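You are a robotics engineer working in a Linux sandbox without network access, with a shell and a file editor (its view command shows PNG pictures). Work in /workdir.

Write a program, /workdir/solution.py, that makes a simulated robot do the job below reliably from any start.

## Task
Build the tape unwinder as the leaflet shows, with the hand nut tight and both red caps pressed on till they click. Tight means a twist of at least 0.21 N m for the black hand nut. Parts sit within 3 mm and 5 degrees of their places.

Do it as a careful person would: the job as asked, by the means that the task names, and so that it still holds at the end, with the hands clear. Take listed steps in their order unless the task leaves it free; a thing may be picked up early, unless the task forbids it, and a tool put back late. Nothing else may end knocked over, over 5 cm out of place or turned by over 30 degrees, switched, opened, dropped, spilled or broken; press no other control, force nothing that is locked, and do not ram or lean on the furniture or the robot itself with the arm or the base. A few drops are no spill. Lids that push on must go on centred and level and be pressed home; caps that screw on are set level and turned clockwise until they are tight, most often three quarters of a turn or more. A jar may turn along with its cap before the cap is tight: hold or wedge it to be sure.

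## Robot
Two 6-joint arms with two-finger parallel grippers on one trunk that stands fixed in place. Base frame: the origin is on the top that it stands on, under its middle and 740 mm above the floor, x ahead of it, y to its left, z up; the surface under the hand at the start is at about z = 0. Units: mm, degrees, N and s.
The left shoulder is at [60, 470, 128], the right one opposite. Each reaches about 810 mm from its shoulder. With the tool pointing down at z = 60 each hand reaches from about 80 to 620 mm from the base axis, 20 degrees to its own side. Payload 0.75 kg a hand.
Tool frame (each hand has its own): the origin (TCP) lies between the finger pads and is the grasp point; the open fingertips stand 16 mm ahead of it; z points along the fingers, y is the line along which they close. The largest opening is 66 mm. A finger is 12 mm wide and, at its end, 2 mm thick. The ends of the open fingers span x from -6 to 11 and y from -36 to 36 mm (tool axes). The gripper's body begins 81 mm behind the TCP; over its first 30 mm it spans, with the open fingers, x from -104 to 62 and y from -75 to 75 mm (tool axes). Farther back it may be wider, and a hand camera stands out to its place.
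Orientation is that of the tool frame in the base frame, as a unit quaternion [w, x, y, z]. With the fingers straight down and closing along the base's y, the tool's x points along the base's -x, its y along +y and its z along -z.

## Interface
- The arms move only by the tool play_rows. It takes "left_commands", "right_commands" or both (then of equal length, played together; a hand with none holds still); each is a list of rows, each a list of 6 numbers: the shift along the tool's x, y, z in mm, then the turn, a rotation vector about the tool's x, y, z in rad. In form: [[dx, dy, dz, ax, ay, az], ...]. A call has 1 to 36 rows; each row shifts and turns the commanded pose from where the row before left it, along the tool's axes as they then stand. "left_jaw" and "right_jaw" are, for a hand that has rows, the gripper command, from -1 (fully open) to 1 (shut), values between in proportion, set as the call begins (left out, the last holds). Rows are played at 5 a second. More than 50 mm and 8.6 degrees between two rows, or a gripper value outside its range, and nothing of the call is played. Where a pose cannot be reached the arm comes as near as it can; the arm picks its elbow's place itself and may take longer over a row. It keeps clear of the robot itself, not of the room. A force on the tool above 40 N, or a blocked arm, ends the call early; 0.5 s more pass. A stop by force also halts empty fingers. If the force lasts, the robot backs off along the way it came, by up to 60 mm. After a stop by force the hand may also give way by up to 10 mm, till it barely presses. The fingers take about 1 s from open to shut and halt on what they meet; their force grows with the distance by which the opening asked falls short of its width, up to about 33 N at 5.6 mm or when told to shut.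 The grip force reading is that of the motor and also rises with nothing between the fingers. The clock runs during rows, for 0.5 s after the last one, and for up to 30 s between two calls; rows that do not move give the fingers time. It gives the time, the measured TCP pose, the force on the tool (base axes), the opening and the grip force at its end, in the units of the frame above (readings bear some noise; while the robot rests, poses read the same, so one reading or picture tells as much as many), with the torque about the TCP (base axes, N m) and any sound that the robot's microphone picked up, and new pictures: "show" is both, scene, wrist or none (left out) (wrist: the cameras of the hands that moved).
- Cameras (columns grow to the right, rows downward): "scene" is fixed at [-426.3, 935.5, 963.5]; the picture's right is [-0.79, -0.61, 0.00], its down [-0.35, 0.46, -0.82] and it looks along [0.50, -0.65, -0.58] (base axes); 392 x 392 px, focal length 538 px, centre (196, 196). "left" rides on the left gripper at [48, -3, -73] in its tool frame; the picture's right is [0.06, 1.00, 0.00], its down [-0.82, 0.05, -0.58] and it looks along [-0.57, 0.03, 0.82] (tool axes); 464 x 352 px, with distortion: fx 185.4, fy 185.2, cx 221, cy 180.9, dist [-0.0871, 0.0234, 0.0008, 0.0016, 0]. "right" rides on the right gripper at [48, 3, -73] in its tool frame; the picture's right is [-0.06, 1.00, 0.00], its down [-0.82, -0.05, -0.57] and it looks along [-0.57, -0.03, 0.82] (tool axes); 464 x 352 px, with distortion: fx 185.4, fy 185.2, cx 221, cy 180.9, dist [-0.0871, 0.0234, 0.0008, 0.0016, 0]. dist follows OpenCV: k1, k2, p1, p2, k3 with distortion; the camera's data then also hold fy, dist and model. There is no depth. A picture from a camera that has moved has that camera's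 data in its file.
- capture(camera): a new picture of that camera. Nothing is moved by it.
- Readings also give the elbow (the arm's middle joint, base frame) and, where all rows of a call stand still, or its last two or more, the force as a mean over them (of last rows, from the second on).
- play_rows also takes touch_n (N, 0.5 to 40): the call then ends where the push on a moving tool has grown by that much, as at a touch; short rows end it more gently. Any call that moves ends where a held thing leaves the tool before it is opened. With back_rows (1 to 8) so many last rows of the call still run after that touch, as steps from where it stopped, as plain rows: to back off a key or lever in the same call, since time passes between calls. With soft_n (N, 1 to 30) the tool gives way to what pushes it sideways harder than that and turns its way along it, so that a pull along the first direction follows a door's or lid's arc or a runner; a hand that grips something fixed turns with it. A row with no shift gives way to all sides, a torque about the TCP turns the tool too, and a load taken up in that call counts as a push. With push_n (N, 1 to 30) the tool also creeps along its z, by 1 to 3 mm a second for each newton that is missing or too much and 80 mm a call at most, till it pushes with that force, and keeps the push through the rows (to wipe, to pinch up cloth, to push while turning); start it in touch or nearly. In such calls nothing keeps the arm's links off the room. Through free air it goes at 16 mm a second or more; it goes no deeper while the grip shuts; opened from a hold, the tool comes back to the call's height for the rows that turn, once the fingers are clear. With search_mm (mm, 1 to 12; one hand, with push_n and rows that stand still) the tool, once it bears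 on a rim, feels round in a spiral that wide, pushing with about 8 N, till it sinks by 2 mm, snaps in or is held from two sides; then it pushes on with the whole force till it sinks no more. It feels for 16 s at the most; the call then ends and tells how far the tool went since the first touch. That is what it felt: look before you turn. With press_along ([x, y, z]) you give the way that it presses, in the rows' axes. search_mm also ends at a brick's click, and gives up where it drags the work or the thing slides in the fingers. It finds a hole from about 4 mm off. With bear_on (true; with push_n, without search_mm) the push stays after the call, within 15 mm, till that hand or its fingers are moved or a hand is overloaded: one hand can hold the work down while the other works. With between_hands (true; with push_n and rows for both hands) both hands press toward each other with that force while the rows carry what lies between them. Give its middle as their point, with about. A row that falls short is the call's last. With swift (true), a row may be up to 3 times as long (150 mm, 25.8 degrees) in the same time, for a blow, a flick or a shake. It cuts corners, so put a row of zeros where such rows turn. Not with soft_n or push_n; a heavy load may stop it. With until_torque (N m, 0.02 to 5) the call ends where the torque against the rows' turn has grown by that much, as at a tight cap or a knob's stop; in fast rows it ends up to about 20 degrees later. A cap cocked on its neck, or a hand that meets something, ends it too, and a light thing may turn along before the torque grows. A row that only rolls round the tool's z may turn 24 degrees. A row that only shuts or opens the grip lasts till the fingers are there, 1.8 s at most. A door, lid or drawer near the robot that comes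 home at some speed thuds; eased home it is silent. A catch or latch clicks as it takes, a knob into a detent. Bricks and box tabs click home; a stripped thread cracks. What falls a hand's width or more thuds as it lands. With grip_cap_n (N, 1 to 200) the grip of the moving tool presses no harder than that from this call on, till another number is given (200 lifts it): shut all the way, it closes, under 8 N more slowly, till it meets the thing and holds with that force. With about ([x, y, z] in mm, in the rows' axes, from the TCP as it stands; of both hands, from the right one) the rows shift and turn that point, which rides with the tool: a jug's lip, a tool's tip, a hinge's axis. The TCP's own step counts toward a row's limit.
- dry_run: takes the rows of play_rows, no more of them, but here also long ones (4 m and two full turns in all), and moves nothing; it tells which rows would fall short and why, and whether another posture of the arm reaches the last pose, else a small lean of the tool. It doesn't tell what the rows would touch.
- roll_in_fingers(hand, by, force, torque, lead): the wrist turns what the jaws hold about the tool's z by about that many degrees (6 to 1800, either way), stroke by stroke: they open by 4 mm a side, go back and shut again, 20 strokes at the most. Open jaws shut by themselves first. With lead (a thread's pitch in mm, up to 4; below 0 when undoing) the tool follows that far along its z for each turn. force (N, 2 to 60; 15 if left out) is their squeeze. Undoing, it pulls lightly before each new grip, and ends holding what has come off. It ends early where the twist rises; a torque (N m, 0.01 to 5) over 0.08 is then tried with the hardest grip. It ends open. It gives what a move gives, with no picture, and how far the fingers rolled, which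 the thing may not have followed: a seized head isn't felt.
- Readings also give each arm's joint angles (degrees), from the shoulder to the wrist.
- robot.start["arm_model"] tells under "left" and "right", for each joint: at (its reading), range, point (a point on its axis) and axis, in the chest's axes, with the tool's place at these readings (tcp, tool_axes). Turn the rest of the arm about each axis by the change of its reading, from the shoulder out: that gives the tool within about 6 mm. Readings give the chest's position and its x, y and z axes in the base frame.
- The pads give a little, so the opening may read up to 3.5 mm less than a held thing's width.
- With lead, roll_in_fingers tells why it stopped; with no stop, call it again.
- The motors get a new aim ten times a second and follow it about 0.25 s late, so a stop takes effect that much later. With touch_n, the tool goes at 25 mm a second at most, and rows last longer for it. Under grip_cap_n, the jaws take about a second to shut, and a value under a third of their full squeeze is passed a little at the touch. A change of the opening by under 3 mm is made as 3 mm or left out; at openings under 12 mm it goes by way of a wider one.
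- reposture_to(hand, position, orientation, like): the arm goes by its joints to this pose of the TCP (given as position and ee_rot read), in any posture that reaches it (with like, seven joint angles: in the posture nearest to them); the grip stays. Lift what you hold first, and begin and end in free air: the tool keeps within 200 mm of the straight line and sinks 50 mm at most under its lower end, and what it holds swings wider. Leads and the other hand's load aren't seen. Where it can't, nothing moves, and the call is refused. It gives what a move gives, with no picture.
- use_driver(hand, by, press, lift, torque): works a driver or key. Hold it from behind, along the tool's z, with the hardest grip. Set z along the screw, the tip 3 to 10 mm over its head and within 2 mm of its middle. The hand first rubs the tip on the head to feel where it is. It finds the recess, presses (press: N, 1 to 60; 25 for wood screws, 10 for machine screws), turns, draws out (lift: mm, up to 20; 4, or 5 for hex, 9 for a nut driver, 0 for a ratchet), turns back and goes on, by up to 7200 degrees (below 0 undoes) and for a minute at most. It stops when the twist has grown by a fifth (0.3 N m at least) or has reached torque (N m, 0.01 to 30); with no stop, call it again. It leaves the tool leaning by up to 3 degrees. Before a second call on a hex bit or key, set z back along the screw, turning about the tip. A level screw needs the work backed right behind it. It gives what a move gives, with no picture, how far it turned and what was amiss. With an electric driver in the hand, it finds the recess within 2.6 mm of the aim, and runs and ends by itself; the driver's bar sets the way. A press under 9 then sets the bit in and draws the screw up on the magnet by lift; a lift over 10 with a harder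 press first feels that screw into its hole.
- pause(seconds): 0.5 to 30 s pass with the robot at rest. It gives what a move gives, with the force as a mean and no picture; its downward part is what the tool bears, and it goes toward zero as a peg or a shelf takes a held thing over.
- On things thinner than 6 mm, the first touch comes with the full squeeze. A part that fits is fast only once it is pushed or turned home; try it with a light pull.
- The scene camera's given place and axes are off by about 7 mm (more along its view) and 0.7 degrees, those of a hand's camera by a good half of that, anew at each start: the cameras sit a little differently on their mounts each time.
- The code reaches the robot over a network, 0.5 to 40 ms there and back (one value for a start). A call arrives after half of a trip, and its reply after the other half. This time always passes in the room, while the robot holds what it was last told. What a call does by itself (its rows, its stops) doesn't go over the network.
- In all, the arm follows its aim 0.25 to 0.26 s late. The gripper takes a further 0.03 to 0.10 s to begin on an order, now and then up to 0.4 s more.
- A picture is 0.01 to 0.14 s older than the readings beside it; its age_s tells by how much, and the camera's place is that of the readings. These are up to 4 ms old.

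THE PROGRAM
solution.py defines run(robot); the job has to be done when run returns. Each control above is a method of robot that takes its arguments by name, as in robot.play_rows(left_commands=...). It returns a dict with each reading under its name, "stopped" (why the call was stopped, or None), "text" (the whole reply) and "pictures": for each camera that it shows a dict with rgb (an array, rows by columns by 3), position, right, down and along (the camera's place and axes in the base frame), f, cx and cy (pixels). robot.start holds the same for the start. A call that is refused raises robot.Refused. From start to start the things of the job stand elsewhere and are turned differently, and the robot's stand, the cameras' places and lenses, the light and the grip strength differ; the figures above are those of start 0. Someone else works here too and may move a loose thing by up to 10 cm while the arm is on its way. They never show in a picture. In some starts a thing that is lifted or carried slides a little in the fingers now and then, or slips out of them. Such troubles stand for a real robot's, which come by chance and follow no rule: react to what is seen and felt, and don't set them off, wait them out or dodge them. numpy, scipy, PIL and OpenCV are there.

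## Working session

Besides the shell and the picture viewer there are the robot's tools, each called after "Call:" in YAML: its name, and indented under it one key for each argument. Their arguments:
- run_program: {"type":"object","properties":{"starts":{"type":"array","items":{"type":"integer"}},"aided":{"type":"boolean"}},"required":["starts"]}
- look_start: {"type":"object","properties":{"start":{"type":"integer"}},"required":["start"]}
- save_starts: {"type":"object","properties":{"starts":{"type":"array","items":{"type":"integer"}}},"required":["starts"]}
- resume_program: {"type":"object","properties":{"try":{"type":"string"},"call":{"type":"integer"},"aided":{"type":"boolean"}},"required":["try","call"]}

Start 0 reads:
time: 0.0
left_position: [300.6, 470.0, 307.8]
left_ee_rot: [-0.006, 0.001, 1.0, 0.002]
left_wrist_force: [-0.3, 0.1, -0.1]
left_moment: [-0.02, 0.0, 0.0]
left_grip_width: 65.9
left_grip_force: 0.1
left_joint angles: [0.1, -20.1, 0.0, 95.2, -0.2, 105.6, -0.1]
left_elbow: [13.1, 470.0, 429.9]
right_position: [365.3, -423.6, 312.8]
right_ee_rot: [-0.005, 0.0, 1.0, -0.002]
right_wrist_force: [-0.7, 0.0, -0.3]
right_moment: [-0.02, -0.05, -0.01]
right_grip_width: 65.9
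right_grip_force: 0.0
right_joint angles: [8.7, -7.1, 0.0, 81.8, -0.1, 106.0, 8.6]
right_elbow: [82.0, -467.2, 433.1]
chest position: [0.1, -0.2, 127.9]
chest axes: [[1.0, -0.0002, 0.0], [0.0002, 1.0, 0.0], [0.0, 0.0, 1.0]]
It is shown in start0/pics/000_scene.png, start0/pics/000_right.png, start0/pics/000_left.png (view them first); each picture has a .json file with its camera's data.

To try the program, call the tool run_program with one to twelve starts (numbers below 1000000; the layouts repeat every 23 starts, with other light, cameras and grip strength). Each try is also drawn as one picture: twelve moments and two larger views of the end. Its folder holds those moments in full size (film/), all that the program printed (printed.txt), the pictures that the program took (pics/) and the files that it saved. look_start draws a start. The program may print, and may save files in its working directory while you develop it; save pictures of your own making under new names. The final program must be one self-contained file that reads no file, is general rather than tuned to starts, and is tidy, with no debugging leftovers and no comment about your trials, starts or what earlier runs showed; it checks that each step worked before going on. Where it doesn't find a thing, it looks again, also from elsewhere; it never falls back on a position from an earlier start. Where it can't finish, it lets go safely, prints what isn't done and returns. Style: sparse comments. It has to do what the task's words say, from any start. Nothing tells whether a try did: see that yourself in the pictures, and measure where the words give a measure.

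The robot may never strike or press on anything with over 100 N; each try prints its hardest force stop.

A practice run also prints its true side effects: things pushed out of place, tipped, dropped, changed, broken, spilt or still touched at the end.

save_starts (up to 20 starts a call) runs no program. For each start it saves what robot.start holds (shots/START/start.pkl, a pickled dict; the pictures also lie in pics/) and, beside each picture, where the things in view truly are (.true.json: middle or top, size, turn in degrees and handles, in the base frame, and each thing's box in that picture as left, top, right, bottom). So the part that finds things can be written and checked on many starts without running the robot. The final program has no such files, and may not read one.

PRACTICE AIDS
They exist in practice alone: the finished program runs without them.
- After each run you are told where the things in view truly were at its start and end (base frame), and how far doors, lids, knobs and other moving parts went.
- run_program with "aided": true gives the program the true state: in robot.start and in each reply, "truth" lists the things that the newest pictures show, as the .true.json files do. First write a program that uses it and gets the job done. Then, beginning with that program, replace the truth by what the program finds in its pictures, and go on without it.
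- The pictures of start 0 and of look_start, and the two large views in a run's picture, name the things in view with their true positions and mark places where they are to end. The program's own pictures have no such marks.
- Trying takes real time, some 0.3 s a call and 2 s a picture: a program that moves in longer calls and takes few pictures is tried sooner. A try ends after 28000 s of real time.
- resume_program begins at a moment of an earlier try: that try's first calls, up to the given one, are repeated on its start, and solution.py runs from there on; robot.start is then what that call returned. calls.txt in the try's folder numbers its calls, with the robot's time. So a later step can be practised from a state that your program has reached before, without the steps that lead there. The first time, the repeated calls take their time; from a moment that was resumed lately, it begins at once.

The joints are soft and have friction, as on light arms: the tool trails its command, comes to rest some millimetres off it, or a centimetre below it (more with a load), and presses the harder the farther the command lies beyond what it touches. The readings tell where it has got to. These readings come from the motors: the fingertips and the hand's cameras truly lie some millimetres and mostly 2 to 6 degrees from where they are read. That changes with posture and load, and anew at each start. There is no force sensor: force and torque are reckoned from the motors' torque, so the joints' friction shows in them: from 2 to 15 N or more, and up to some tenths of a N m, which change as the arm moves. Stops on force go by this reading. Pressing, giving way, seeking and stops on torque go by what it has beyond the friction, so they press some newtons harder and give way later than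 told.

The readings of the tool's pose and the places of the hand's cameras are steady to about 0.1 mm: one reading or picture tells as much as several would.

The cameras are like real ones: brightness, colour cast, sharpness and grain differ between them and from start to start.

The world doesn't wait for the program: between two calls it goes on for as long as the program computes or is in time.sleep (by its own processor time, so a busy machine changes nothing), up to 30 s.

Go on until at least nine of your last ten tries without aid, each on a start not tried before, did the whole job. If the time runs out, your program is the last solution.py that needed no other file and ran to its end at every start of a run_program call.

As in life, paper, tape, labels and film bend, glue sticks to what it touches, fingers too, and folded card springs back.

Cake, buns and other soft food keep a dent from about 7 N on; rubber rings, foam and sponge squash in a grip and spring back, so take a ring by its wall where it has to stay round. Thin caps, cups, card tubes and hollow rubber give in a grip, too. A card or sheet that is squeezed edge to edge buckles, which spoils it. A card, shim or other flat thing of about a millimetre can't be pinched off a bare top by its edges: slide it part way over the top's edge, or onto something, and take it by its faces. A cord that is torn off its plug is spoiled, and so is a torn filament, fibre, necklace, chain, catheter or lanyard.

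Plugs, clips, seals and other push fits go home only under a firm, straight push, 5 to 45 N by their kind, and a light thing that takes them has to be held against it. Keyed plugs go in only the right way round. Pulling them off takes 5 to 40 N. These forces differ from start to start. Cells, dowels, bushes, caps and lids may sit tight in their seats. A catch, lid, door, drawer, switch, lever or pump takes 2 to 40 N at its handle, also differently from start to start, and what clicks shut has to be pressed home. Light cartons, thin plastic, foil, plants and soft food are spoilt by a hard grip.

```bash
cd /workdir; ls -laR . | head -50; cat start0/pics/*.json; nproc; free -g; python3 -c "import cv2, scipy, numpy; print(cv2.__version__, scipy.__version__, numpy.__version__)"; pip list 2>/dev/null
```

```text
.:
total 16
drwxr-xr-x  4 agent agent 4096 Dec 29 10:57 .
drwxr-xr-x 22 root  root  4096 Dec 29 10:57 ..
drwxr-xr-x  2 agent agent 4096 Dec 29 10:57 pics
drwxr-xr-x  3 agent agent 4096 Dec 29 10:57 start0

./pics:
total 8
drwxr-xr-x 2 agent agent 4096 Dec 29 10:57 .
drwxr-xr-x 4 agent agent 4096 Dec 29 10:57 ..

./start0:
total 12
drwxr-xr-x 3 agent agent 4096 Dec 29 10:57 .
drwxr-xr-x 4 agent agent 4096 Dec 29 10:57 ..
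drwxr-xr-x 2 agent agent 4096 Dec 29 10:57 pics

./start0/pics:
total 764
drwxr-xr-x 2 agent agent   4096 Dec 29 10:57 .
drwxr-xr-x 3 agent agent   4096 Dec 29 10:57 ..
-rw-r--r-- 1 agent agent    272 Jan  1  1970 000_left.json
-rw-r--r-- 1 agent agent 211023 Jan  1  1970 000_left.png
-rw-r--r-- 1 agent agent    275 Jan  1  1970 000_right.json
-rw-r--r-- 1 agent agent 247898 Jan  1  1970 000_right.png
-rw-r--r-- 1 agent agent    196 Jan  1  1970 000_scene.json
-rw-r--r-- 1 agent agent 295306 Jan  1  1970 000_scene.png
{"position": [254.1, 467.0, 381.2], "right": [-0.0583, 0.9983, 0.0035], "down": [0.8221, 0.0461, 0.5674], "along": [0.5663, 0.036, -0.8234], "f": 185.4, "cx": 221.0, "cy": 180.9, "fy": 185.2, "dist": [-0.0871, 0.0234, 0.0008, 0.0016, 0], "model": "radial", "age_s": 0.019}{"position": [318.6, -420.7, 386.1], "right": [0.0591, 0.9983, -0.0031], "down": [0.822, -0.0469, 0.5675], "along": [0.5664, -0.0361, -0.8233], "f": 185.4, "cx": 221.0, "cy": 180.9, "fy": 185.2, "dist": [-0.0871, 0.0234, 0.0008, 0.0016, 0], "model": "radial", "age_s": 0.021}{"position": [-426.3, 935.5, 963.5], "right": [-0.7922, -0.6102, 0.0], "down": [-0.3522, 0.4573, -0.8166], "along": [0.4983, -0.647, -0.5772], "f": 538.5, "cx": 196.0, "cy": 196.0, "age_s": 0.033}2
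               total        used        free      shared  buff/cache   available
Mem:               3           0           3           0           0           3
Swap:              0           0           0
4.12.0 1.16.1 2.3.5
```

View /workdir/start0/pics/000_scene.png

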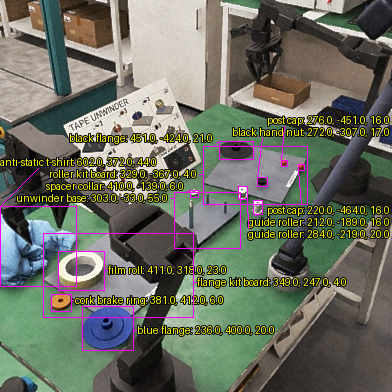

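View /workdir/start0/pics/000_right.png

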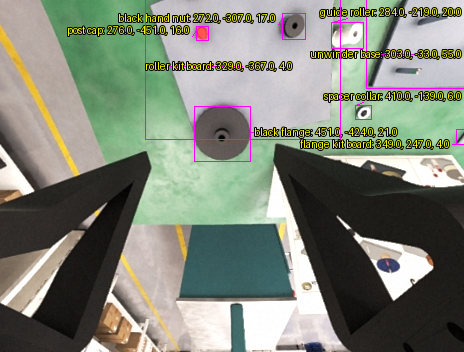

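View /workdir/start0/pics/000_left.png

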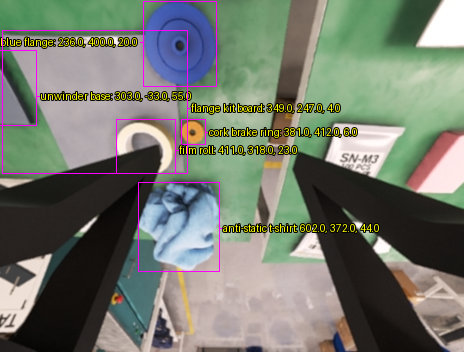

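Call:
save_starts:
  starts: [0,1,2,3,4,5,6,7,8,9,10,11]

```text
shots/0: start.pkl, pics/000_scene.true.json, pics/000_right.true.json, pics/000_left.true.json
shots/1: start.pkl, pics/000_scene.true.json, pics/000_right.true.json, pics/000_left.true.json
shots/2: start.pkl, pics/000_scene.true.json, pics/000_right.true.json, pics/000_left.true.json
shots/3: start.pkl, pics/000_scene.true.json, pics/000_right.true.json, pics/000_left.true.json
shots/4: start.pkl, pics/000_scene.true.json, pics/000_right.true.json, pics/000_left.true.json
shots/5: start.pkl, pics/000_scene.true.json, pics/000_right.true.json, pics/000_left.true.json
shots/6: start.pkl, pics/000_scene.true.json, pics/000_right.true.json, pics/000_left.true.json
shots/7: start.pkl, pics/000_scene.true.json, pics/000_right.true.json, pics/000_left.true.json
shots/8: start.pkl, pics/000_scene.true.json, pics/000_right.true.json, pics/000_left.true.json
shots/9: start.pkl, pics/000_scene.true.json, pics/000_right.true.json, pics/000_left.true.json
shots/10: start.pkl, pics/000_scene.true.json, pics/000_right.true.json, pics/000_left.true.json
shots/11: start.pkl, pics/000_scene.true.json, pics/000_right.true.json, pics/000_left.true.json
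```

```bash
cd /workdir; ls -R shots | head -40; cat shots/0/pics/*scene.true.json
```

```text
shots:
0
1
10
11
2
3
4
5
6
7
8
9

shots/0:
pics
start.pkl

shots/0/pics:
000_left.json
000_left.png
000_left.true.json
000_right.json
000_right.png
000_right.true.json
000_scene.json
000_scene.png
000_scene.true.json

shots/1:
pics
start.pkl

shots/1/pics:
000_left.json
000_left.png
000_left.true.json
000_right.json
000_right.png
000_right.true.json
{"time_s": 0.0, "things": [{"name": "unwinder base", "centre": [303.0, -33.0, 55.0], "size": [220.0, 120.0, 110.0], "yaw": -91.0, "tilt": 0, "foot_top_z": [0.0, 110.0], "box": [174, 192, 240, 248]}, {"name": "cork brake ring", "centre": [381.0, 412.0, 6.0], "size": [46.0, 46.0, 12.0], "yaw": 128.0, "tilt": 0, "foot_top_z": [0.0, 12.0], "box": [51, 294, 71, 311]}, {"name": "blue flange", "centre": [236.0, 400.0, 20.0], "size": [116.0, 116.0, 27.0], "yaw": -143.0, "tilt": 7, "foot_top_z": [-3.0, 43.0], "box": [82, 306, 133, 350]}, {"name": "film roll", "centre": [411.0, 318.0, 23.0], "size": [110.0, 110.0, 30.0], "yaw": -89.0, "tilt": 0, "foot_top_z": [8.0, 38.0], "box": [58, 251, 104, 290]}, {"name": "black flange", "centre": [451.0, -424.0, 21.0], "size": [116.0, 116.0, 25.0], "yaw": -16.0, "tilt": 0, "foot_top_z": [8.0, 33.0], "box": [219, 141, 253, 159]}, {"name": "spacer collar", "centre": [410.0, -139.0, 6.0], "size": [24.0, 24.0, 12.0], "yaw": 92.0, "tilt": 0, "foot_top_z": [0.0, 12.0], "box": [190, 190, 198, 197]}, {"name": "guide roller", "centre": [212.0, -189.0, 16.0], "size": [26.0, 26.0, 32.0], "yaw": -40.0, "tilt": 0, "foot_top_z": [0.0, 32.0], "box": [253, 200, 262, 214]}, {"name": "guide roller", "centre": [284.0, -219.0, 20.0], "size": [26.0, 26.0, 32.0], "yaw": 3.0, "tilt": 20, "foot_top_z": [-1.0, 40.0], "box": [238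, 186, 247, 199]}, {"name": "black hand nut", "centre": [272.0, -307.0, 17.0], "size": [29.0, 29.0, 18.0], "yaw": -179.0, "tilt": 0, "foot_top_z": [8.0, 26.0], "box": [257, 177, 267, 186]}, {"name": "post cap", "centre": [220.0, -464.0, 16.0], "size": [18.0, 18.0, 16.0], "yaw": -3.0, "tilt": 0, "foot_top_z": [8.0, 24.0], "box": [298, 164, 304, 170]}, {"name": "post cap", "centre": [276.0, -451.0, 16.0], "size": [18.0, 18.0, 16.0], "yaw": -77.0, "tilt": 0, "foot_top_z": [8.0, 24.0], "box": [281, 160, 287, 166]}, {"name": "roller kit board", "centre": [329.0, -367.0, 4.0], "size": [280.0, 260.0, 8.0], "yaw": -77.0, "tilt": 0, "foot_top_z": [0.0, 8.0], "box": [203, 146, 307, 204]}, {"name": "flange kit board", "centre": [349.0, 247.0, 4.0], "size": [280.0, 260.0, 8.0], "yaw": -89.0, "tilt": 0, "foot_top_z": [0.0, 8.0], "box": [43, 233, 193, 317]}, {"name": "anti-static t-shirt", "centre": [602.0, 372.0, 44.0], "corners": [[686.0, 271.0, 2.0], [665.0, 448.0, 61.0], [511.0, 443.0, 3.0], [538.0, 225.0, 7.0]], "top_z": 144.0, "own_corners": [[508.0, 364.0, 4.0], [613.0, 392.0, 2.0], [521.0, 243.0, 12.0], [532.0, 432.0, 1.0]], "lies_open": 0.12, "neck": [712.0, 340.0, 5.0], "box": [0, 206, 76, 286]}]}
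```

```bash
cd /workdir; python3 -c "
import pickle, pprint, numpy as np
s=pickle.load(open('shots/0/start.pkl','rb'))
for k,v in s.items():
    if k=='pictures':
        for c,p in v.items(): print(c,{a:(b if a!='rgb' else b.shape) for a,b in p.items()})
    else: print(k, v)
"
python3 -c "
from PIL import Image
ims=[Image.open(f'/workdir/shots/{i}/pics/000_scene.png') for i in range(12)]
print([i.size for i in ims])
W=Image.new('RGB',(392*4,392*3))
for i,im in enumerate(ims): W.paste(im,((i%4)*392,(i//4)*392))
W.save('/tmp/m.png')
ims[0].resize((1176,1176),Image.LANCZOS).save('/tmp/s0.png')
"
```

```text
stopped None
text time: 0.0
left_position: [300.6, 470.0, 307.8]
left_ee_rot: [-0.006, 0.001, 1.0, 0.002]
left_wrist_force: [-0.3, 0.1, -0.1]
left_moment: [-0.02, 0.0, 0.0]
left_grip_width: 65.9
left_grip_force: 0.1
left_joint angles: [0.1, -20.1, 0.0, 95.2, -0.2, 105.6, -0.1]
left_elbow: [13.1, 470.0, 429.9]
right_position: [365.3, -423.6, 312.8]
right_ee_rot: [-0.005, 0.0, 1.0, -0.002]
right_wrist_force: [-0.7, 0.0, -0.3]
right_moment: [-0.02, -0.05, -0.01]
right_grip_width: 65.9
right_grip_force: 0.0
right_joint angles: [8.7, -7.1, 0.0, 81.8, -0.1, 106.0, 8.6]
right_elbow: [82.0, -467.2, 433.1]
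chest position: [0.1, -0.2, 127.9]
chest axes: [[1.0, -0.0002, 0.0], [0.0002, 1.0, 0.0], [0.0, 0.0, 1.0]]
time 0.0
left_position [300.6, 470.0, 307.8]
left_ee_rot [-0.006, 0.001, 1.0, 0.002]
left_wrist_force [-0.3, 0.1, -0.1]
left_moment [-0.02, 0.0, 0.0]
left_grip_width 65.9
left_grip_force 0.1
left_joint angles [0.1, -20.1, 0.0, 95.2, -0.2, 105.6, -0.1]
left_elbow [13.1, 470.0, 429.9]
right_position [365.3, -423.6, 312.8]
right_ee_rot [-0.005, 0.0, 1.0, -0.002]
right_wrist_force [-0.7, 0.0, -0.3]
right_moment [-0.02, -0.05, -0.01]
right_grip_width 65.9
right_grip_force 0.0
right_joint angles [8.7, -7.1, 0.0, 81.8, -0.1, 106.0, 8.6]
right_elbow [82.0, -467.2, 433.1]
chest position [0.1, -0.2, 127.9]
chest axes [[1.0, -0.0002, 0.0], [0.0002, 1.0, 0.0], [0.0, 0.0, 1.0]]
scene {'position': array([-426.3,  935.5,  963.5]), 'right': array([-0.7922, -0.6102,  0.    ]), 'down': array([-0.3522,  0.4573, -0.8166]), 'along': array([ 0.4983, -0.647 , -0.5772]), 'f': 538.5, 'cx': 196.0, 'cy': 196.0, 'age_s': 0.033, 'rgb': (392, 392, 3)}
right {'position': array([ 318.6, -420.7,  386.1]), 'right': array([ 0.0591,  0.9983, -0.0031]), 'down': array([ 0.822 , -0.0469,  0.5675]), 'along': array([ 0.5664, -0.0361, -0.8233]), 'f': 185.4, 'cx': 221.0, 'cy': 180.9, 'fy': 185.2, 'dist': array([-0.0871,  0.0234,  0.0008,  0.0016,  0.    ]), 'model': 'radial', 'age_s': 0.021, 'rgb': (352, 464, 3)}
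left {'position': array([254.1, 467. , 381.2]), 'right': array([-0.0583,  0.9983,  0.0035]), 'down': array([0.8221, 0.0461, 0.5674]), 'along': array([ 0.5663,  0.036 , -0.8234]), 'f': 185.4, 'cx': 221.0, 'cy': 180.9, 'fy': 185.2, 'dist': array([-0.0871,  0.0234,  0.0008,  0.0016,  0.    ]), 'model': 'radial', 'age_s': 0.019, 'rgb': (352, 464, 3)}
arm_model {'left': {'at': [0.14, -20.07, 0.0, 95.18, -0.16, 105.6, -0.07], 'range': [[-175.0, 175.0], [-104.0, 70.0], [0.0, 0.0], [2.0, 178.0], [-175.0, 175.0], [-105.0, 126.0], [-175.0, 175.0]], 'point': [[60.0, 470.0, -48.0], [60.0, 470.0, 0.0], [60.0, 470.0, 0.0], [13.0, 470.1, 302.2], [206.2, 469.7, 353.6], [302.9, 469.4, 379.4], [301.6, 469.7, 274.6]], 'axis': [[0.0, 0.0, -1.0], [0.0024, 1.0, 0.0], [0.0, 0.0, 0.0], [0.0024, 1.0, 0.0], [-0.9664, 0.0023, -0.257], [0.0017, 1.0, 0.0027], [0.0124, -0.0027, 0.9999]], 'slides': [False, False, False, False, False, False, False], 'tcp': [300.5, 470.0, 179.6], 'tool_axes': [[-0.9999, 0.0021, 0.0116], [0.0021, 1.0, 0.0027], [-0.0116, 0.0027, -0.9999]]}, 'right': {'at': [8.69, -7.12, 0.0, 81.79, -0.06, 106.02, 8.63], 'range': [[-175.0, 175.0], [-104.0, 70.0], [0.0, 0.0], [2.0, 178.0], [-175.0, 175.0], [-105.0, 126.0], [-175.0, 175.0]], 'point': [[60.0, -470.0, -48.0], [60.0, -470.0, 0.0], [60.0, -470.0, 0.0], [81.7, -466.7, 305.1], [272.3, -437.6, 358.0], [367.6, -423.0, 384.4], [366.4, -423.3, 279.7]], 'axis': [[0.0, 0.0, 1.0], [-0.1511, 0.9885, 0.0], [0.0, 0.0, 0.0], [-0.1511, 0.9885, 0.0], [0.9533, 0.1457, 0.2645], [-0.1508, 0.9886, -0.0009], [-0.0118, -0.0027, -0.9999]], 'slides': [False, False, False, False, False, False, False], 'tcp': [365.4, -423.5, 184.7], 'tool_axes': [[-0.9999, 0.0, 0.011], [0.0, 1.0, -0.0027], [-0.011, -0.0027, -0.9999]]}}
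[(392, 392), (392, 392), (392, 392), (392, 392), (392, 392), (392, 392), (392, 392), (392, 392), (392, 392), (392, 392), (392, 392), (392, 392)]
```

View /tmp/s0.png

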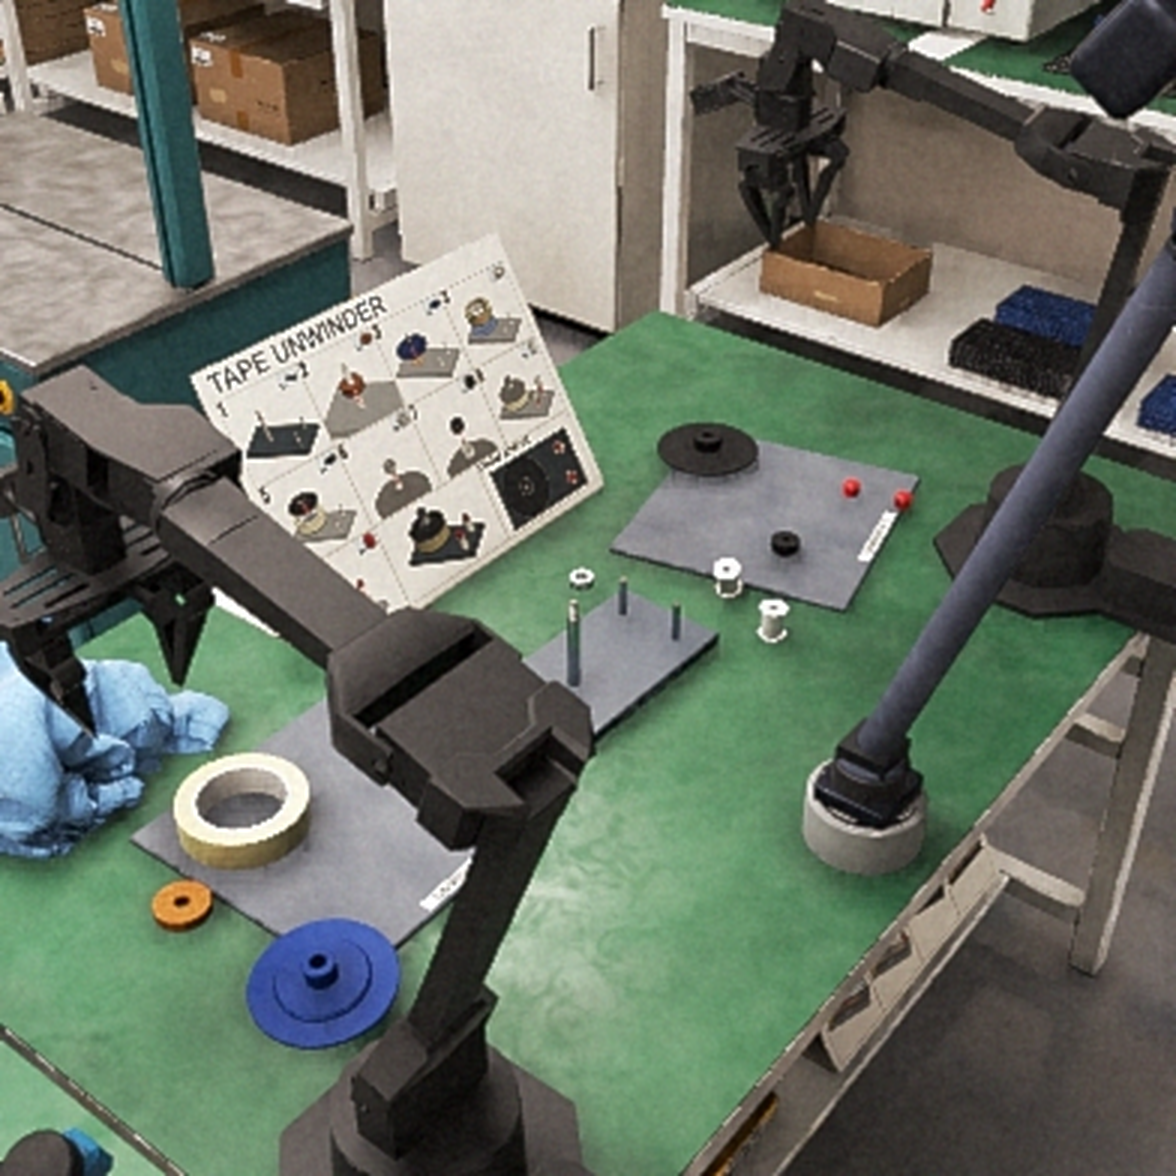

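View /tmp/m.png

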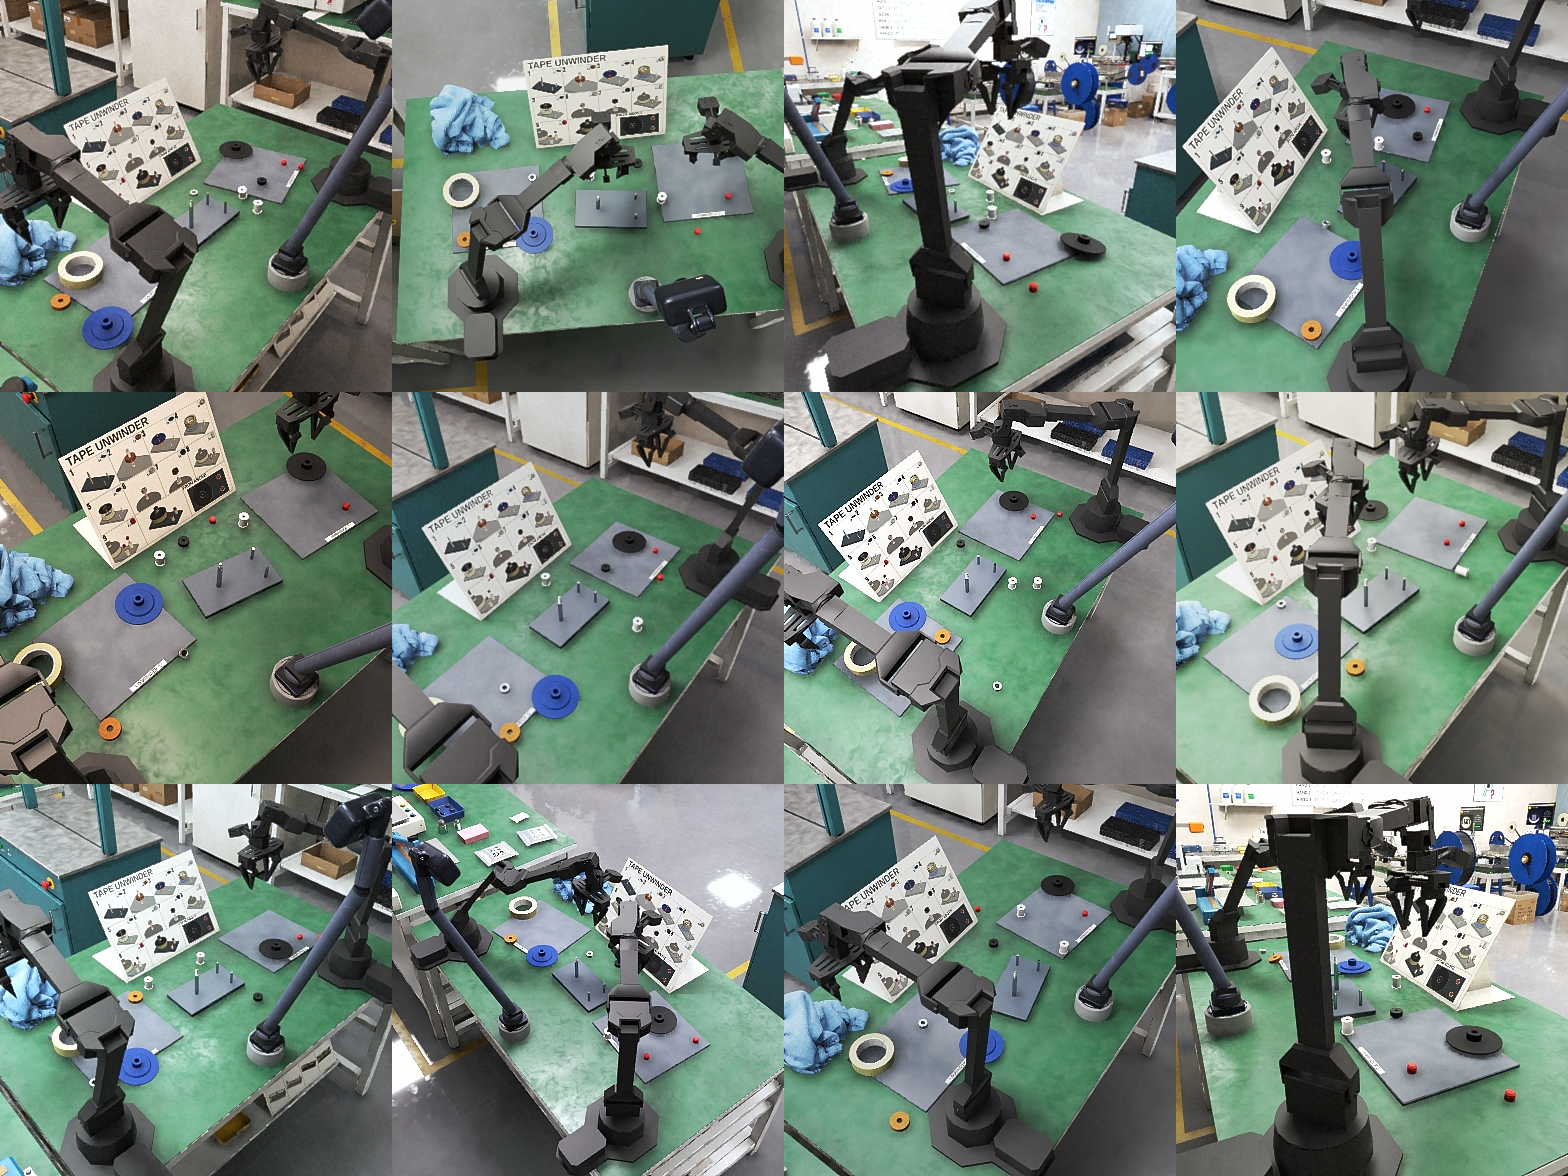

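Call:
save_starts:
  starts: [12,13,14,15,16,17,18,19,20,21,22,23,24]

```text
shots/12: start.pkl, pics/000_scene.true.json, pics/000_right.true.json, pics/000_left.true.json
shots/13: start.pkl, pics/000_scene.true.json, pics/000_right.true.json, pics/000_left.true.json
shots/14: start.pkl, pics/000_scene.true.json, pics/000_right.true.json, pics/000_left.true.json
shots/15: start.pkl, pics/000_scene.true.json, pics/000_right.true.json, pics/000_left.true.json
shots/16: start.pkl, pics/000_scene.true.json, pics/000_right.true.json, pics/000_left.true.json
shots/17: start.pkl, pics/000_scene.true.json, pics/000_right.true.json, pics/000_left.true.json
shots/18: start.pkl, pics/000_scene.true.json, pics/000_right.true.json, pics/000_left.true.json
shots/19: start.pkl, pics/000_scene.true.json, pics/000_right.true.json, pics/000_left.true.json
shots/20: start.pkl, pics/000_scene.true.json, pics/000_right.true.json, pics/000_left.true.json
shots/21: start.pkl, pics/000_scene.true.json, pics/000_right.true.json, pics/000_left.true.json
shots/22: start.pkl, pics/000_scene.true.json, pics/000_right.true.json, pics/000_left.true.json
shots/23: start.pkl, pics/000_scene.true.json, pics/000_right.true.json, pics/000_left.true.json
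shots/24: start.pkl, pics/000_scene.true.json, pics/000_right.true.json, pics/000_left.true.json
```

```bash
cd /workdir; cat > /tmp/t.py <<'E'
import json,glob,pickle
for i in range(25):
    th={}
    for c in ['scene','left','right']:
        for t in json.load(open(f'shots/{i}/pics/000_{c}.true.json'))['things']:
            th[(t['name'],tuple(t['centre']))]=t
    s=pickle.load(open(f'shots/{i}/start.pkl','rb'))
    print('---',i,s['left_position'],s['right_position'],s['chest position'],s['chest axes'][0], [round(s['pictures'][c]['f'],1) for c in ['left','right']], s['arm_model']['left']['point'][1])
    for (n,c),t in sorted(th.items()):
        if 'board' in n or 'shirt' in n: continue
        print('  ',n[:14],[int(x) for x in c],t.get('yaw') if 'base' in n else '',('tilt %d'%t['tilt']) if t.get('tilt') else '',end=';')
    print()
E
python3 /tmp/t.py
```

```text
--- 0 [300.6, 470.0, 307.8] [365.3, -423.6, 312.8] [0.1, -0.2, 127.9] [1.0, -0.0002, 0.0] [185.4, 185.4] [60.0, 470.0, 0.0]
   black flange [451, -424, 21]  ;   black hand nut [272, -307, 17]  ;   blue flange [236, 400, 20]  tilt 7;   cork brake rin [381, 412, 6]  ;   film roll [411, 318, 23]  ;   guide roller [212, -189, 16]  ;   guide roller [284, -219, 20]  tilt 20;   post cap [220, -464, 16]  ;   post cap [276, -451, 16]  ;   spacer collar [410, -139, 6]  ;   unwinder base [303, -33, 55] -91.0 ;
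--- 1 [271.7, 98.9, 294.1] [305.9, -176.6, 260.1] [-0.2, -0.0, 127.9] [1.0, 0.0, 0.0] [185.4, 185.4] [60.0, 470.0, 0.0]
   black flange [467, -324, 21]  ;   black hand nut [417, -26, 9]  ;   blue flange [212, 312, 22]  ;   cork brake rin [214, 519, 14]  ;   film roll [368, 526, 23]  ;   guide roller [290, -85, 24]  ;   guide roller [390, 127, 16]  ;   leaflet [606, 83, 133]  ;   post cap [179, -180, 8]  ;   post cap [281, -291, 16]  ;   spacer collar [397, 308, 14]  ;   unwinder base [274, 73, 55] -96.0 ;
--- 2 [285.4, 36.7, 258.5] [291.6, -299.4, 351.4] [-0.1, -0.1, 128.1] [1.0, -0.0002, 0.0] [185.4, 185.4] [60.0, 470.0, 0.0]
   black flange [487, -394, 20]  tilt 12;   black hand nut [320, -186, 17]  ;   blue flange [248, 229, 22]  ;   cork brake rin [228, 384, 14]  ;   film roll [360, 457, 22]  tilt 7;   guide roller [375, -143, 24]  ;   guide roller [447, -24, 16]  ;   leaflet [604, 11, 133]  ;   post cap [270, -458, 8]  ;   post cap [282, -345, 16]  ;   spacer collar [366, 100, 6]  ;   unwinder base [256, 3, 55] -87.0 ;
--- 3 [287.3, 26.4, 258.7] [271.8, -317.6, 367.7] [0.1, 0.3, 128.0] [1.0, -0.0002, 0.0] [185.4, 185.4] [60.0, 470.0, 0.0]
   black flange [347, -357, 21]  ;   black hand nut [238, -249, 17]  ;   blue flange [235, 220, 22]  ;   cork brake rin [239, 431, 14]  ;   film roll [401, 418, 23]  ;   guide roller [330, -171, 24]  ;   guide roller [453, -70, 16]  ;   leaflet [596, 30, 133]  ;   post cap [253, -378, 16]  ;   post cap [450, -351, 16]  ;   spacer collar [345, 149, 11]  tilt 26;   unwinder base [261, -3, 55] -101.0 ;
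--- 4 [396.6, 468.9, 280.1] [341.6, -307.9, 285.5] [0.1, -0.1, 128.1] [1.0, -0.0002, 0.0] [185.4, 185.4] [60.0, 470.0, 0.0]
   black flange [444, -504, 21]  ;   black hand nut [456, -58, 9]  ;   blue flange [378, 141, 22]  ;   cork brake rin [171, 364, 6]  ;   film roll [376, 412, 20]  tilt 6;   guide roller [409, -225, 16]  ;   guide roller [449, 24, 16]  ;   leaflet [602, -78, 133]  ;   post cap [268, -475, 16]  ;   post cap [466, -166, 8]  ;   spacer collar [207, 141, 11]  tilt 31;   unwinder base [285, -77, 55] -101.0 ;
--- 5 [300.6, 470.0, 314.2] [321.1, -475.5, 319.3] [-0.0, -0.1, 128.1] [1.0, -0.0002, 0.0] [185.4, 185.4] [60.0, 470.0, 0.0]
   black flange [357, -435, 21]  ;   black hand nut [338, -275, 17]  ;   blue flange [165, 162, 20]  tilt 7;   cork brake rin [183, 299, 14]  ;   film roll [349, 402, 23]  ;   guide roller [132, -145, 16]  ;   guide roller [454, -122, 16]  ;   post cap [185, -355, 8]  ;   post cap [262, -449, 16]  ;   spacer collar [276, 226, 14]  ;   unwinder base [309, -66, 55] -91.0 ;
--- 6 [396.2, 471.0, 254.1] [343.8, -236.9, 260.3] [-0.1, -0.2, 128.1] [1.0, -0.0002, 0.0] [185.4, 185.4] [60.0, 470.0, 0.0]
   black flange [381, -388, 21]  ;   black hand nut [429, -92, 9]  ;   blue flange [393, 249, 22]  ;   cork brake rin [259, 245, 14]  ;   film roll [406, 417, 23]  ;   guide roller [115, -81, 16]  ;   guide roller [184, -36, 16]  ;   leaflet [597, 39, 133]  ;   post cap [275, -350, 16]  ;   spacer collar [46, 284, 6]  ;   unwinder base [290, 30, 55] -90.0 ;
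--- 7 [338.6, 96.7, 258.4] [306.5, -175.2, 260.0] [0.1, 0.1, 128.1] [1.0, -0.0002, 0.0] [185.4, 185.4] [60.0, 470.0, 0.0]
   black flange [544, -278, 13]  ;   black hand nut [410, -46, 9]  ;   blue flange [340, 278, 22]  ;   cork brake rin [176, 252, 6]  ;   film roll [251, 442, 22]  tilt 8;   guide roller [152, -198, 13]  tilt 90;   guide roller [424, -130, 16]  ;   leaflet [600, 30, 133]  ;   post cap [255, -279, 16]  ;   post cap [267, -389, 16]  ;   spacer collar [458, 215, 14]  ;   unwinder base [275, 41, 55] -96.0 ;
--- 8 [300.7, 469.5, 324.9] [267.0, -231.6, 335.3] [0.1, 0.1, 128.0] [1.0, -0.0002, 0.0] [185.4, 185.4] [60.0, 470.0, 0.0]
   black flange [280, -366, 21]  ;   black hand nut [156, -142, 9]  ;   blue flange [187, 291, 21]  tilt 8;   cork brake rin [402, 137, 14]  ;   film roll [373, 368, 23]  ;   guide roller [410, -138, 16]  ;   guide roller [426, 68, 16]  ;   leaflet [587, -99, 133]  ;   post cap [219, -535, 16]  ;   post cap [268, -481, 16]  ;   spacer collar [212, 407, 14]  ;   unwinder base [289, -51, 55] -91.0 ;
--- 9 [348.2, 57.6, 261.1] [288.3, -204.1, 285.9] [-0.1, -0.1, 128.1] [1.0, -0.0002, 0.0] [185.4, 185.4] [60.0, 470.0, 0.0]
   black flange [392, -253, 21]  ;   black hand nut [451, 29, 9]  ;   blue flange [254, 228, 22]  ;   cork brake rin [205, 369, 14]  ;   film roll [336, 489, 23]  ;   guide roller [218, -207, 24]  ;   guide roller [324, -110, 13]  tilt 90;   leaflet [600, 30, 133]  ;   post cap [264, -340, 16]  ;   post cap [429, -385, 16]  ;   spacer collar [398, 133, 6]  ;   unwinder base [290, 22, 55] -90.0 ;
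--- 10 [396.5, 469.6, 256.4] [347.7, -329.9, 260.9] [-0.0, 0.3, 128.0] [1.0, 0.0, 0.0] [185.4, 185.4] [60.0, 470.0, 0.0]
   black flange [349, -409, 21]  ;   black hand nut [365, -48, 9]  ;   blue flange [171, 284, 22]  ;   cork brake rin [199, 569, 6]  ;   film roll [373, 474, 23]  ;   guide roller [174, -142, 24]  ;   guide roller [372, -212, 24]  ;   leaflet [561, 100, 133]  ;   post cap [202, -329, 16]  ;   spacer collar [336, 321, 14]  ;   unwinder base [203, 59, 55] -77.0 ;
--- 11 [346.5, 65.0, 258.6] [328.7, -257.4, 260.5] [0.1, -0.1, 128.0] [1.0, -0.0002, 0.0] [185.4, 185.4] [60.0, 470.0, 0.0]
   black flange [447, -315, 21]  ;   black hand nut [358, -143, 17]  ;   blue flange [401, 217, 22]  ;   cork brake rin [201, 395, 13]  tilt 18;   film roll [418, 465, 23]  ;   guide roller [226, -160, 24]  ;   guide roller [457, 33, 16]  ;   leaflet [609, 39, 133]  ;   post cap [275, -350, 16]  ;   post cap [389, -482, 8]  ;   spacer collar [183, 514, 6]  ;   unwinder base [280, 16, 55] -97.0 ;
--- 12 [340.9, 89.4, 259.3] [302.3, -182.9, 260.2] [0.1, -0.1, 127.9] [1.0, -0.0002, 0.0] [185.4, 185.4] [60.0, 470.0, 0.0]
   black flange [463, -296, 19]  tilt 11;   black hand nut [380, -46, 9]  ;   blue flange [213, 316, 21]  tilt 8;   cork brake rin [254, 494, 14]  ;   film roll [380, 544, 21]  tilt 7;   guide roller [239, -159, 24]  ;   guide roller [286, -78, 13]  tilt 90;   leaflet [614, 97, 133]  ;   post cap [185, -312, 9]  tilt 90;   post cap [253, -314, 16]  ;   spacer collar [392, 190, 6]  ;   unwinder base [275, 92, 55] -95.0 ;
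--- 13 [300.8, 469.5, 324.8] [293.8, -297.8, 341.2] [0.1, 0.0, 128.1] [1.0, -0.0002, 0.0] [185.4, 185.4] [60.0, 470.0, 0.0]
   black flange [454, -454, 20]  tilt 12;   black hand nut [367, -65, 9]  ;   blue flange [246, 158, 22]  ;   cork brake rin [87, 268, 6]  ;   film roll [338, 399, 21]  tilt 6;   guide roller [305, -189, 16]  ;   guide roller [460, -84, 16]  ;   post cap [177, -524, 8]  ;   post cap [250, -439, 16]  ;   spacer collar [441, 43, 6]  ;   unwinder base [266, -36, 55] -89.0 ;
--- 14 [338.4, 98.9, 258.8] [307.8, -172.3, 260.2] [-0.2, 0.1, 127.9] [1.0, -0.0002, 0.0] [185.4, 185.4] [60.0, 470.0, 0.0]
   black flange [344, -388, 21]  ;   black hand nut [358, -128, 17]  ;   blue flange [221, 268, 22]  ;   cork brake rin [381, 221, 11]  tilt 12;   film roll [362, 446, 23]  ;   guide roller [122, -37, 16]  ;   guide roller [407, 48, 16]  ;   leaflet [550, 77, 133]  ;   post cap [202, -320, 16]  ;   post cap [462, -210, 8]  ;   spacer collar [309, 554, 6]  ;   unwinder base [256, 68, 55] -93.0 ;
--- 15 [336.4, 104.9, 259.2] [307.1, -173.9, 260.3] [-0.0, -0.1, 127.9] [1.0, 0.0, 0.0] [185.4, 185.4] [60.0, 470.0, 0.0]
   black flange [323, -387, 17]  tilt 8;   black hand nut [450, -4, 9]  ;   blue flange [396, 277, 22]  ;   cork brake rin [173, 372, 6]  ;   film roll [373, 486, 23]  ;   guide roller [171, -159, 13]  tilt 90;   guide roller [279, -89, 24]  ;   leaflet [605, 115, 133]  ;   post cap [262, -291, 16]  ;   post cap [520, -142, 8]  ;   spacer collar [427, 137, 6]  ;   unwinder base [302, 64, 55] -85.0 ;
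--- 16 [396.9, 469.6, 286.0] [320.2, -378.3, 290.7] [-0.1, 0.0, 128.0] [1.0, -0.0002, 0.0] [185.4, 185.4] [60.0, 470.0, 0.0]
   black flange [376, -540, 20]  tilt 13;   black hand nut [361, -297, 17]  ;   blue flange [141, 227, 14]  ;   cork brake rin [439, 222, 14]  ;   film roll [424, 387, 22]  tilt 7;   guide roller [214, 51, 16]  ;   guide roller [227, -305, 24]  ;   post cap [251, -467, 16]  ;   post cap [480, -369, 8]  ;   spacer collar [199, 408, 6]  ;   unwinder base [321, -93, 55] -84.0 ;
--- 17 [300.7, 469.9, 325.1] [249.6, -336.0, 366.7] [0.0, 0.0, 128.0] [1.0, 0.0, 0.0] [185.4, 185.4] [60.0, 470.0, 0.0]
   black flange [424, -429, 21]  ;   black hand nut [455, -92, 9]  ;   blue flange [324, 177, 22]  ;   cork brake rin [152, 333, 6]  ;   film roll [384, 365, 23]  ;   guide roller [285, -294, 24]  ;   guide roller [450, 30, 16]  ;   post cap [210, -587, 8]  ;   post cap [256, -433, 16]  ;   spacer collar [183, 111, 6]  ;   unwinder base [269, -54, 55] -93.0 ;
--- 18 [284.6, 45.9, 281.6] [303.8, -179.2, 291.4] [0.0, -0.2, 127.9] [1.0, -0.0002, 0.0] [185.4, 185.4] [60.0, 470.0, 0.0]
   black flange [407, -289, 21]  ;   black hand nut [421, -50, 9]  ;   blue flange [219, 266, 22]  ;   cork brake rin [212, 396, 14]  ;   film roll [363, 446, 23]  ;   guide roller [284, -107, 13]  tilt 90;   guide roller [404, -98, 16]  ;   leaflet [599, 70, 133]  ;   post cap [269, -349, 16]  ;   post cap [272, -493, 8]  ;   spacer collar [373, 269, 14]  ;   unwinder base [252, 44, 55] -115.0 ;
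--- 19 [285.8, 34.9, 258.7] [302.0, -183.0, 296.9] [0.1, 0.1, 128.1] [1.0, -0.0002, 0.0] [185.4, 185.4] [60.0, 470.0, 0.0]
   black flange [458, -289, 20]  tilt 12;   black hand nut [121, -39, 9]  ;   blue flange [213, 274, 22]  ;   cork brake rin [236, 482, 14]  ;   film roll [364, 518, 23]  tilt 8;   guide roller [296, -164, 24]  ;   guide roller [372, -184, 24]  ;   leaflet [603, 39, 133]  ;   post cap [270, -379, 16]  ;   post cap [333, -364, 16]  ;   spacer collar [420, 358, 14]  ;   unwinder base [294, 58, 55] -82.0 ;
--- 20 [396.7, 469.5, 257.0] [354.8, -397.1, 261.4] [-0.1, 0.1, 128.0] [1.0, -0.0002, 0.0] [185.4, 185.4] [60.0, 470.0, 0.0]
   black flange [448, -377, 21]  ;   black hand nut [345, -208, 17]  ;   blue flange [213, 249, 22]  ;   cork brake rin [229, 411, 14]  ;   film roll [379, 486, 23]  ;   guide roller [171, -147, 13]  tilt 90;   guide roller [268, -162, 24]  ;   post cap [211, -316, 16]  ;   post cap [256, -369, 16]  ;   spacer collar [409, 344, 14]  ;   unwinder base [310, 7, 55] -96.0 ;
--- 21 [396.1, 470.5, 255.3] [281.5, -346.4, 261.0] [0.0, -0.0, 128.0] [1.0, -0.0002, 0.0] [185.4, 185.4] [60.0, 470.0, 0.0]
   black flange [434, -455, 21]  ;   black hand nut [153, -243, 9]  ;   blue flange [213, 349, 22]  ;   cork brake rin [453, -14, 6]  ;   film roll [180, 169, 20]  tilt 5;   guide roller [154, -135, 16]  ;   guide roller [187, -321, 13]  tilt 90;   leaflet [605, -100, 133]  ;   post cap [281, -489, 16]  ;   post cap [467, -307, 16]  ;   spacer collar [355, 198, 14]  ;   unwinder base [303, -86, 55] -87.0 ;
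--- 22 [300.7, 470.2, 324.7] [277.4, -313.4, 351.3] [-0.1, 0.0, 128.2] [1.0, -0.0002, 0.0] [185.4, 185.4] [60.0, 470.0, 0.0]
   black flange [321, -457, 14]  tilt 2;   black hand nut [191, -192, 13]  tilt 49;   blue flange [330, 230, 22]  ;   cork brake rin [50, 233, 6]  ;   film roll [397, 506, 20]  tilt 6;   guide roller [304, -161, 24]  ;   guide roller [380, -162, 24]  ;   post cap [257, -348, 16]  ;   post cap [571, -318, 8]  ;   spacer collar [430, -81, 6]  ;   unwinder base [317, -6, 55] -87.0 ;
--- 23 [300.5, 470.0, 310.2] [321.5, -389.1, 315.1] [-0.1, 0.1, 128.1] [1.0, 0.0, 0.0] [185.4, 185.4] [60.0, 470.0, 0.0]
   black flange [451, -424, 21]  ;   black hand nut [272, -307, 17]  ;   blue flange [236, 400, 20]  tilt 7;   cork brake rin [381, 412, 6]  ;   film roll [411, 318, 23]  ;   guide roller [212, -189, 16]  ;   guide roller [284, -218, 20]  tilt 20;   post cap [220, -464, 16]  ;   post cap [276, -451, 16]  ;   spacer collar [410, -138, 6]  ;   unwinder base [303, -33, 55] -91.0 ;
--- 24 [339.2, 97.4, 258.6] [308.7, -171.2, 260.0] [0.1, -0.0, 128.0] [1.0, -0.0002, 0.0] [185.4, 185.4] [60.0, 470.0, 0.0]
   black flange [467, -324, 21]  ;   black hand nut [417, -27, 9]  ;   blue flange [212, 312, 22]  ;   cork brake rin [214, 519, 14]  ;   film roll [368, 526, 23]  ;   guide roller [290, -85, 24]  ;   guide roller [390, 127, 16]  ;   leaflet [606, 83, 133]  ;   post cap [281, -292, 16]  ;   spacer collar [397, 308, 14]  ;   unwinder base [274, 73, 55] -96.0 ;
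```

Call:
look_start:
  start: 1

```text
time: 0.0
left_position: [271.7, 98.9, 294.1]
left_ee_rot: [-0.003, 0.002, 1.0, 0.007]
left_wrist_force: [-0.6, -0.2, -0.8]
left_moment: [0.02, 0.02, 0.01]
left_grip_width: 65.9
left_grip_force: 0.1
left_joint angles: [60.3, 17.5, 0.0, 53.6, 0.0, 109.9, 60.1]
left_elbow: [132.8, 341.8, 395.9]
right_position: [305.9, -176.6, 260.1]
right_ee_rot: [-0.004, -0.003, 1.0, -0.004]
right_wrist_force: [1.0, 0.9, -0.4]
right_moment: [-0.01, 0.01, 0.01]
right_grip_width: 65.9
right_grip_force: 0.0
right_joint angles: [50.0, 5.5, 0.0, 77.1, 0.1, 98.2, 49.7]
right_elbow: [116.1, -403.0, 420.9]
chest position: [-0.2, -0.0, 127.9]
chest axes: [[1.0, 0.0, 0.0], [0.0, 1.0, 0.0], [0.0, 0.0, 1.0]]
pictures: runs/003_start1/pics/000_scene.png, runs/003_start1/pics/000_right.png, runs/003_start1/pics/000_left.png
```

```bash
cd /workdir; python3 -c "
import json
for i in [1,2,4]:
  for c in ['scene','left','right']:
    for t in json.load(open(f'shots/{i}/pics/000_{c}.true.json'))['things']:
        if t['name'] in('leaflet',) or (i==1 and c=='scene'): print(i,c,t)
"; ls; ls pics
```

```text
1 scene {'name': 'unwinder base', 'centre': [274.0, 73.0, 55.0], 'size': [220.0, 120.0, 110.0], 'yaw': -96.0, 'tilt': 0, 'foot_top_z': [0.0, 110.0], 'box': [183, 189, 255, 229]}
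1 scene {'name': 'cork brake ring', 'centre': [214.0, 519.0, 14.0], 'size': [46.0, 46.0, 12.0], 'yaw': -151.0, 'tilt': 0, 'foot_top_z': [8.0, 20.0], 'box': [65, 232, 78, 248]}
1 scene {'name': 'blue flange', 'centre': [212.0, 312.0, 22.0], 'size': [116.0, 116.0, 27.0], 'yaw': 71.0, 'tilt': 0, 'foot_top_z': [8.0, 35.0], 'box': [124, 217, 161, 254]}
1 scene {'name': 'film roll', 'centre': [368.0, 526.0, 23.0], 'size': [110.0, 110.0, 30.0], 'yaw': 61.0, 'tilt': 0, 'foot_top_z': [8.0, 38.0], 'box': [51, 173, 89, 210]}
1 scene {'name': 'black flange', 'centre': [467.0, -324.0, 21.0], 'size': [116.0, 116.0, 25.0], 'yaw': 39.0, 'tilt': 0, 'foot_top_z': [8.0, 33.0]}
1 scene {'name': 'spacer collar', 'centre': [397.0, 308.0, 14.0], 'size': [24.0, 24.0, 12.0], 'yaw': -104.0, 'tilt': 0, 'foot_top_z': [8.0, 20.0], 'box': [136, 174, 144, 182]}
1 scene {'name': 'guide roller', 'centre': [390.0, 127.0, 16.0], 'size': [26.0, 26.0, 32.0], 'yaw': 126.0, 'tilt': 0, 'foot_top_z': [0.0, 32.0]}
1 scene {'name': 'guide roller', 'centre': [290.0, -85.0, 24.0], 'size': [26.0, 26.0, 32.0], 'yaw': 123.0, 'tilt': 0, 'foot_top_z': [8.0, 40.0], 'box': [265, 192, 275, 204]}
1 scene {'name': 'black hand nut', 'centre': [417.0, -26.0, 9.0], 'size': [29.0, 29.0, 18.0], 'yaw': -8.0, 'tilt': 0, 'foot_top_z': [0.0, 18.0], 'box': [242, 158, 250, 168]}
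1 scene {'name': 'post cap', 'centre': [179.0, -180.0, 8.0], 'size': [18.0, 18.0, 16.0], 'yaw': 161.0, 'tilt': 0, 'foot_top_z': [0.0, 16.0], 'box': [302, 228, 309, 235]}
1 scene {'name': 'post cap', 'centre': [281.0, -291.0, 16.0], 'size': [18.0, 18.0, 16.0], 'yaw': -89.0, 'tilt': 0, 'foot_top_z': [8.0, 24.0], 'box': [333, 193, 340, 200]}
1 scene {'name': 'roller kit board', 'centre': [350.0, -220.0, 4.0], 'size': [280.0, 260.0, 8.0], 'yaw': -89.0, 'tilt': 0, 'foot_top_z': [0.0, 8.0], 'box': [259, 143, 362, 223]}
1 scene {'name': 'leaflet', 'centre': [606.0, 83.0, 133.0], 'size': [420.0, 193.0, 265.0], 'yaw': -88.0, 'tilt': 0, 'foot_top_z': [0.0, 265.0], 'box': [131, 45, 276, 148]}
1 scene {'name': 'flange kit board', 'centre': [310.0, 422.0, 4.0], 'size': [280.0, 260.0, 8.0], 'yaw': -89.0, 'tilt': 0, 'foot_top_z': [0.0, 8.0], 'box': [59, 165, 152, 254]}
1 left {'name': 'leaflet', 'centre': [606.0, 83.0, 133.0], 'size': [420.0, 193.0, 265.0], 'yaw': -88.0, 'tilt': 0, 'foot_top_z': [0.0, 265.0], 'box': [86, 198, 323, 352]}
1 right {'name': 'leaflet', 'centre': [606.0, 83.0, 133.0], 'size': [420.0, 193.0, 265.0], 'yaw': -88.0, 'tilt': 0, 'foot_top_z': [0.0, 265.0], 'box': [244, 187, 447, 358]}
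2 scene {'name': 'leaflet', 'centre': [604.0, 11.0, 133.0], 'size': [420.0, 193.0, 265.0], 'yaw': -88.0, 'tilt': 0, 'foot_top_z': [0.0, 265.0], 'box': [184, 105, 301, 216]}
2 left {'name': 'leaflet', 'centre': [604.0, 11.0, 133.0], 'size': [420.0, 193.0, 265.0], 'yaw': -88.0, 'tilt': 0, 'foot_top_z': [0.0, 265.0], 'box': [64, 203, 324, 368]}
2 right {'name': 'leaflet', 'centre': [604.0, 11.0, 133.0], 'size': [420.0, 193.0, 265.0], 'yaw': -88.0, 'tilt': 0, 'foot_top_z': [0.0, 265.0], 'box': [264, 153, 464, 297]}
4 scene {'name': 'leaflet', 'centre': [602.0, -78.0, 133.0], 'size': [420.0, 193.0, 265.0], 'yaw': -89.0, 'tilt': 0, 'foot_top_z': [0.0, 265.0], 'box': [58, 0, 236, 178]}
4 left {'name': 'leaflet', 'centre': [602.0, -78.0, 133.0], 'size': [420.0, 193.0, 265.0], 'yaw': -89.0, 'tilt': 0, 'foot_top_z': [0.0, 265.0], 'box': [-21, 147, 78, 218]}
4 right {'name': 'leaflet', 'centre': [602.0, -78.0, 133.0], 'size': [420.0, 193.0, 265.0], 'yaw': -89.0, 'tilt': 0, 'foot_top_z': [0.0, 265.0], 'box': [240, 162, 452, 337]}
pics
runs
shots
start0
```

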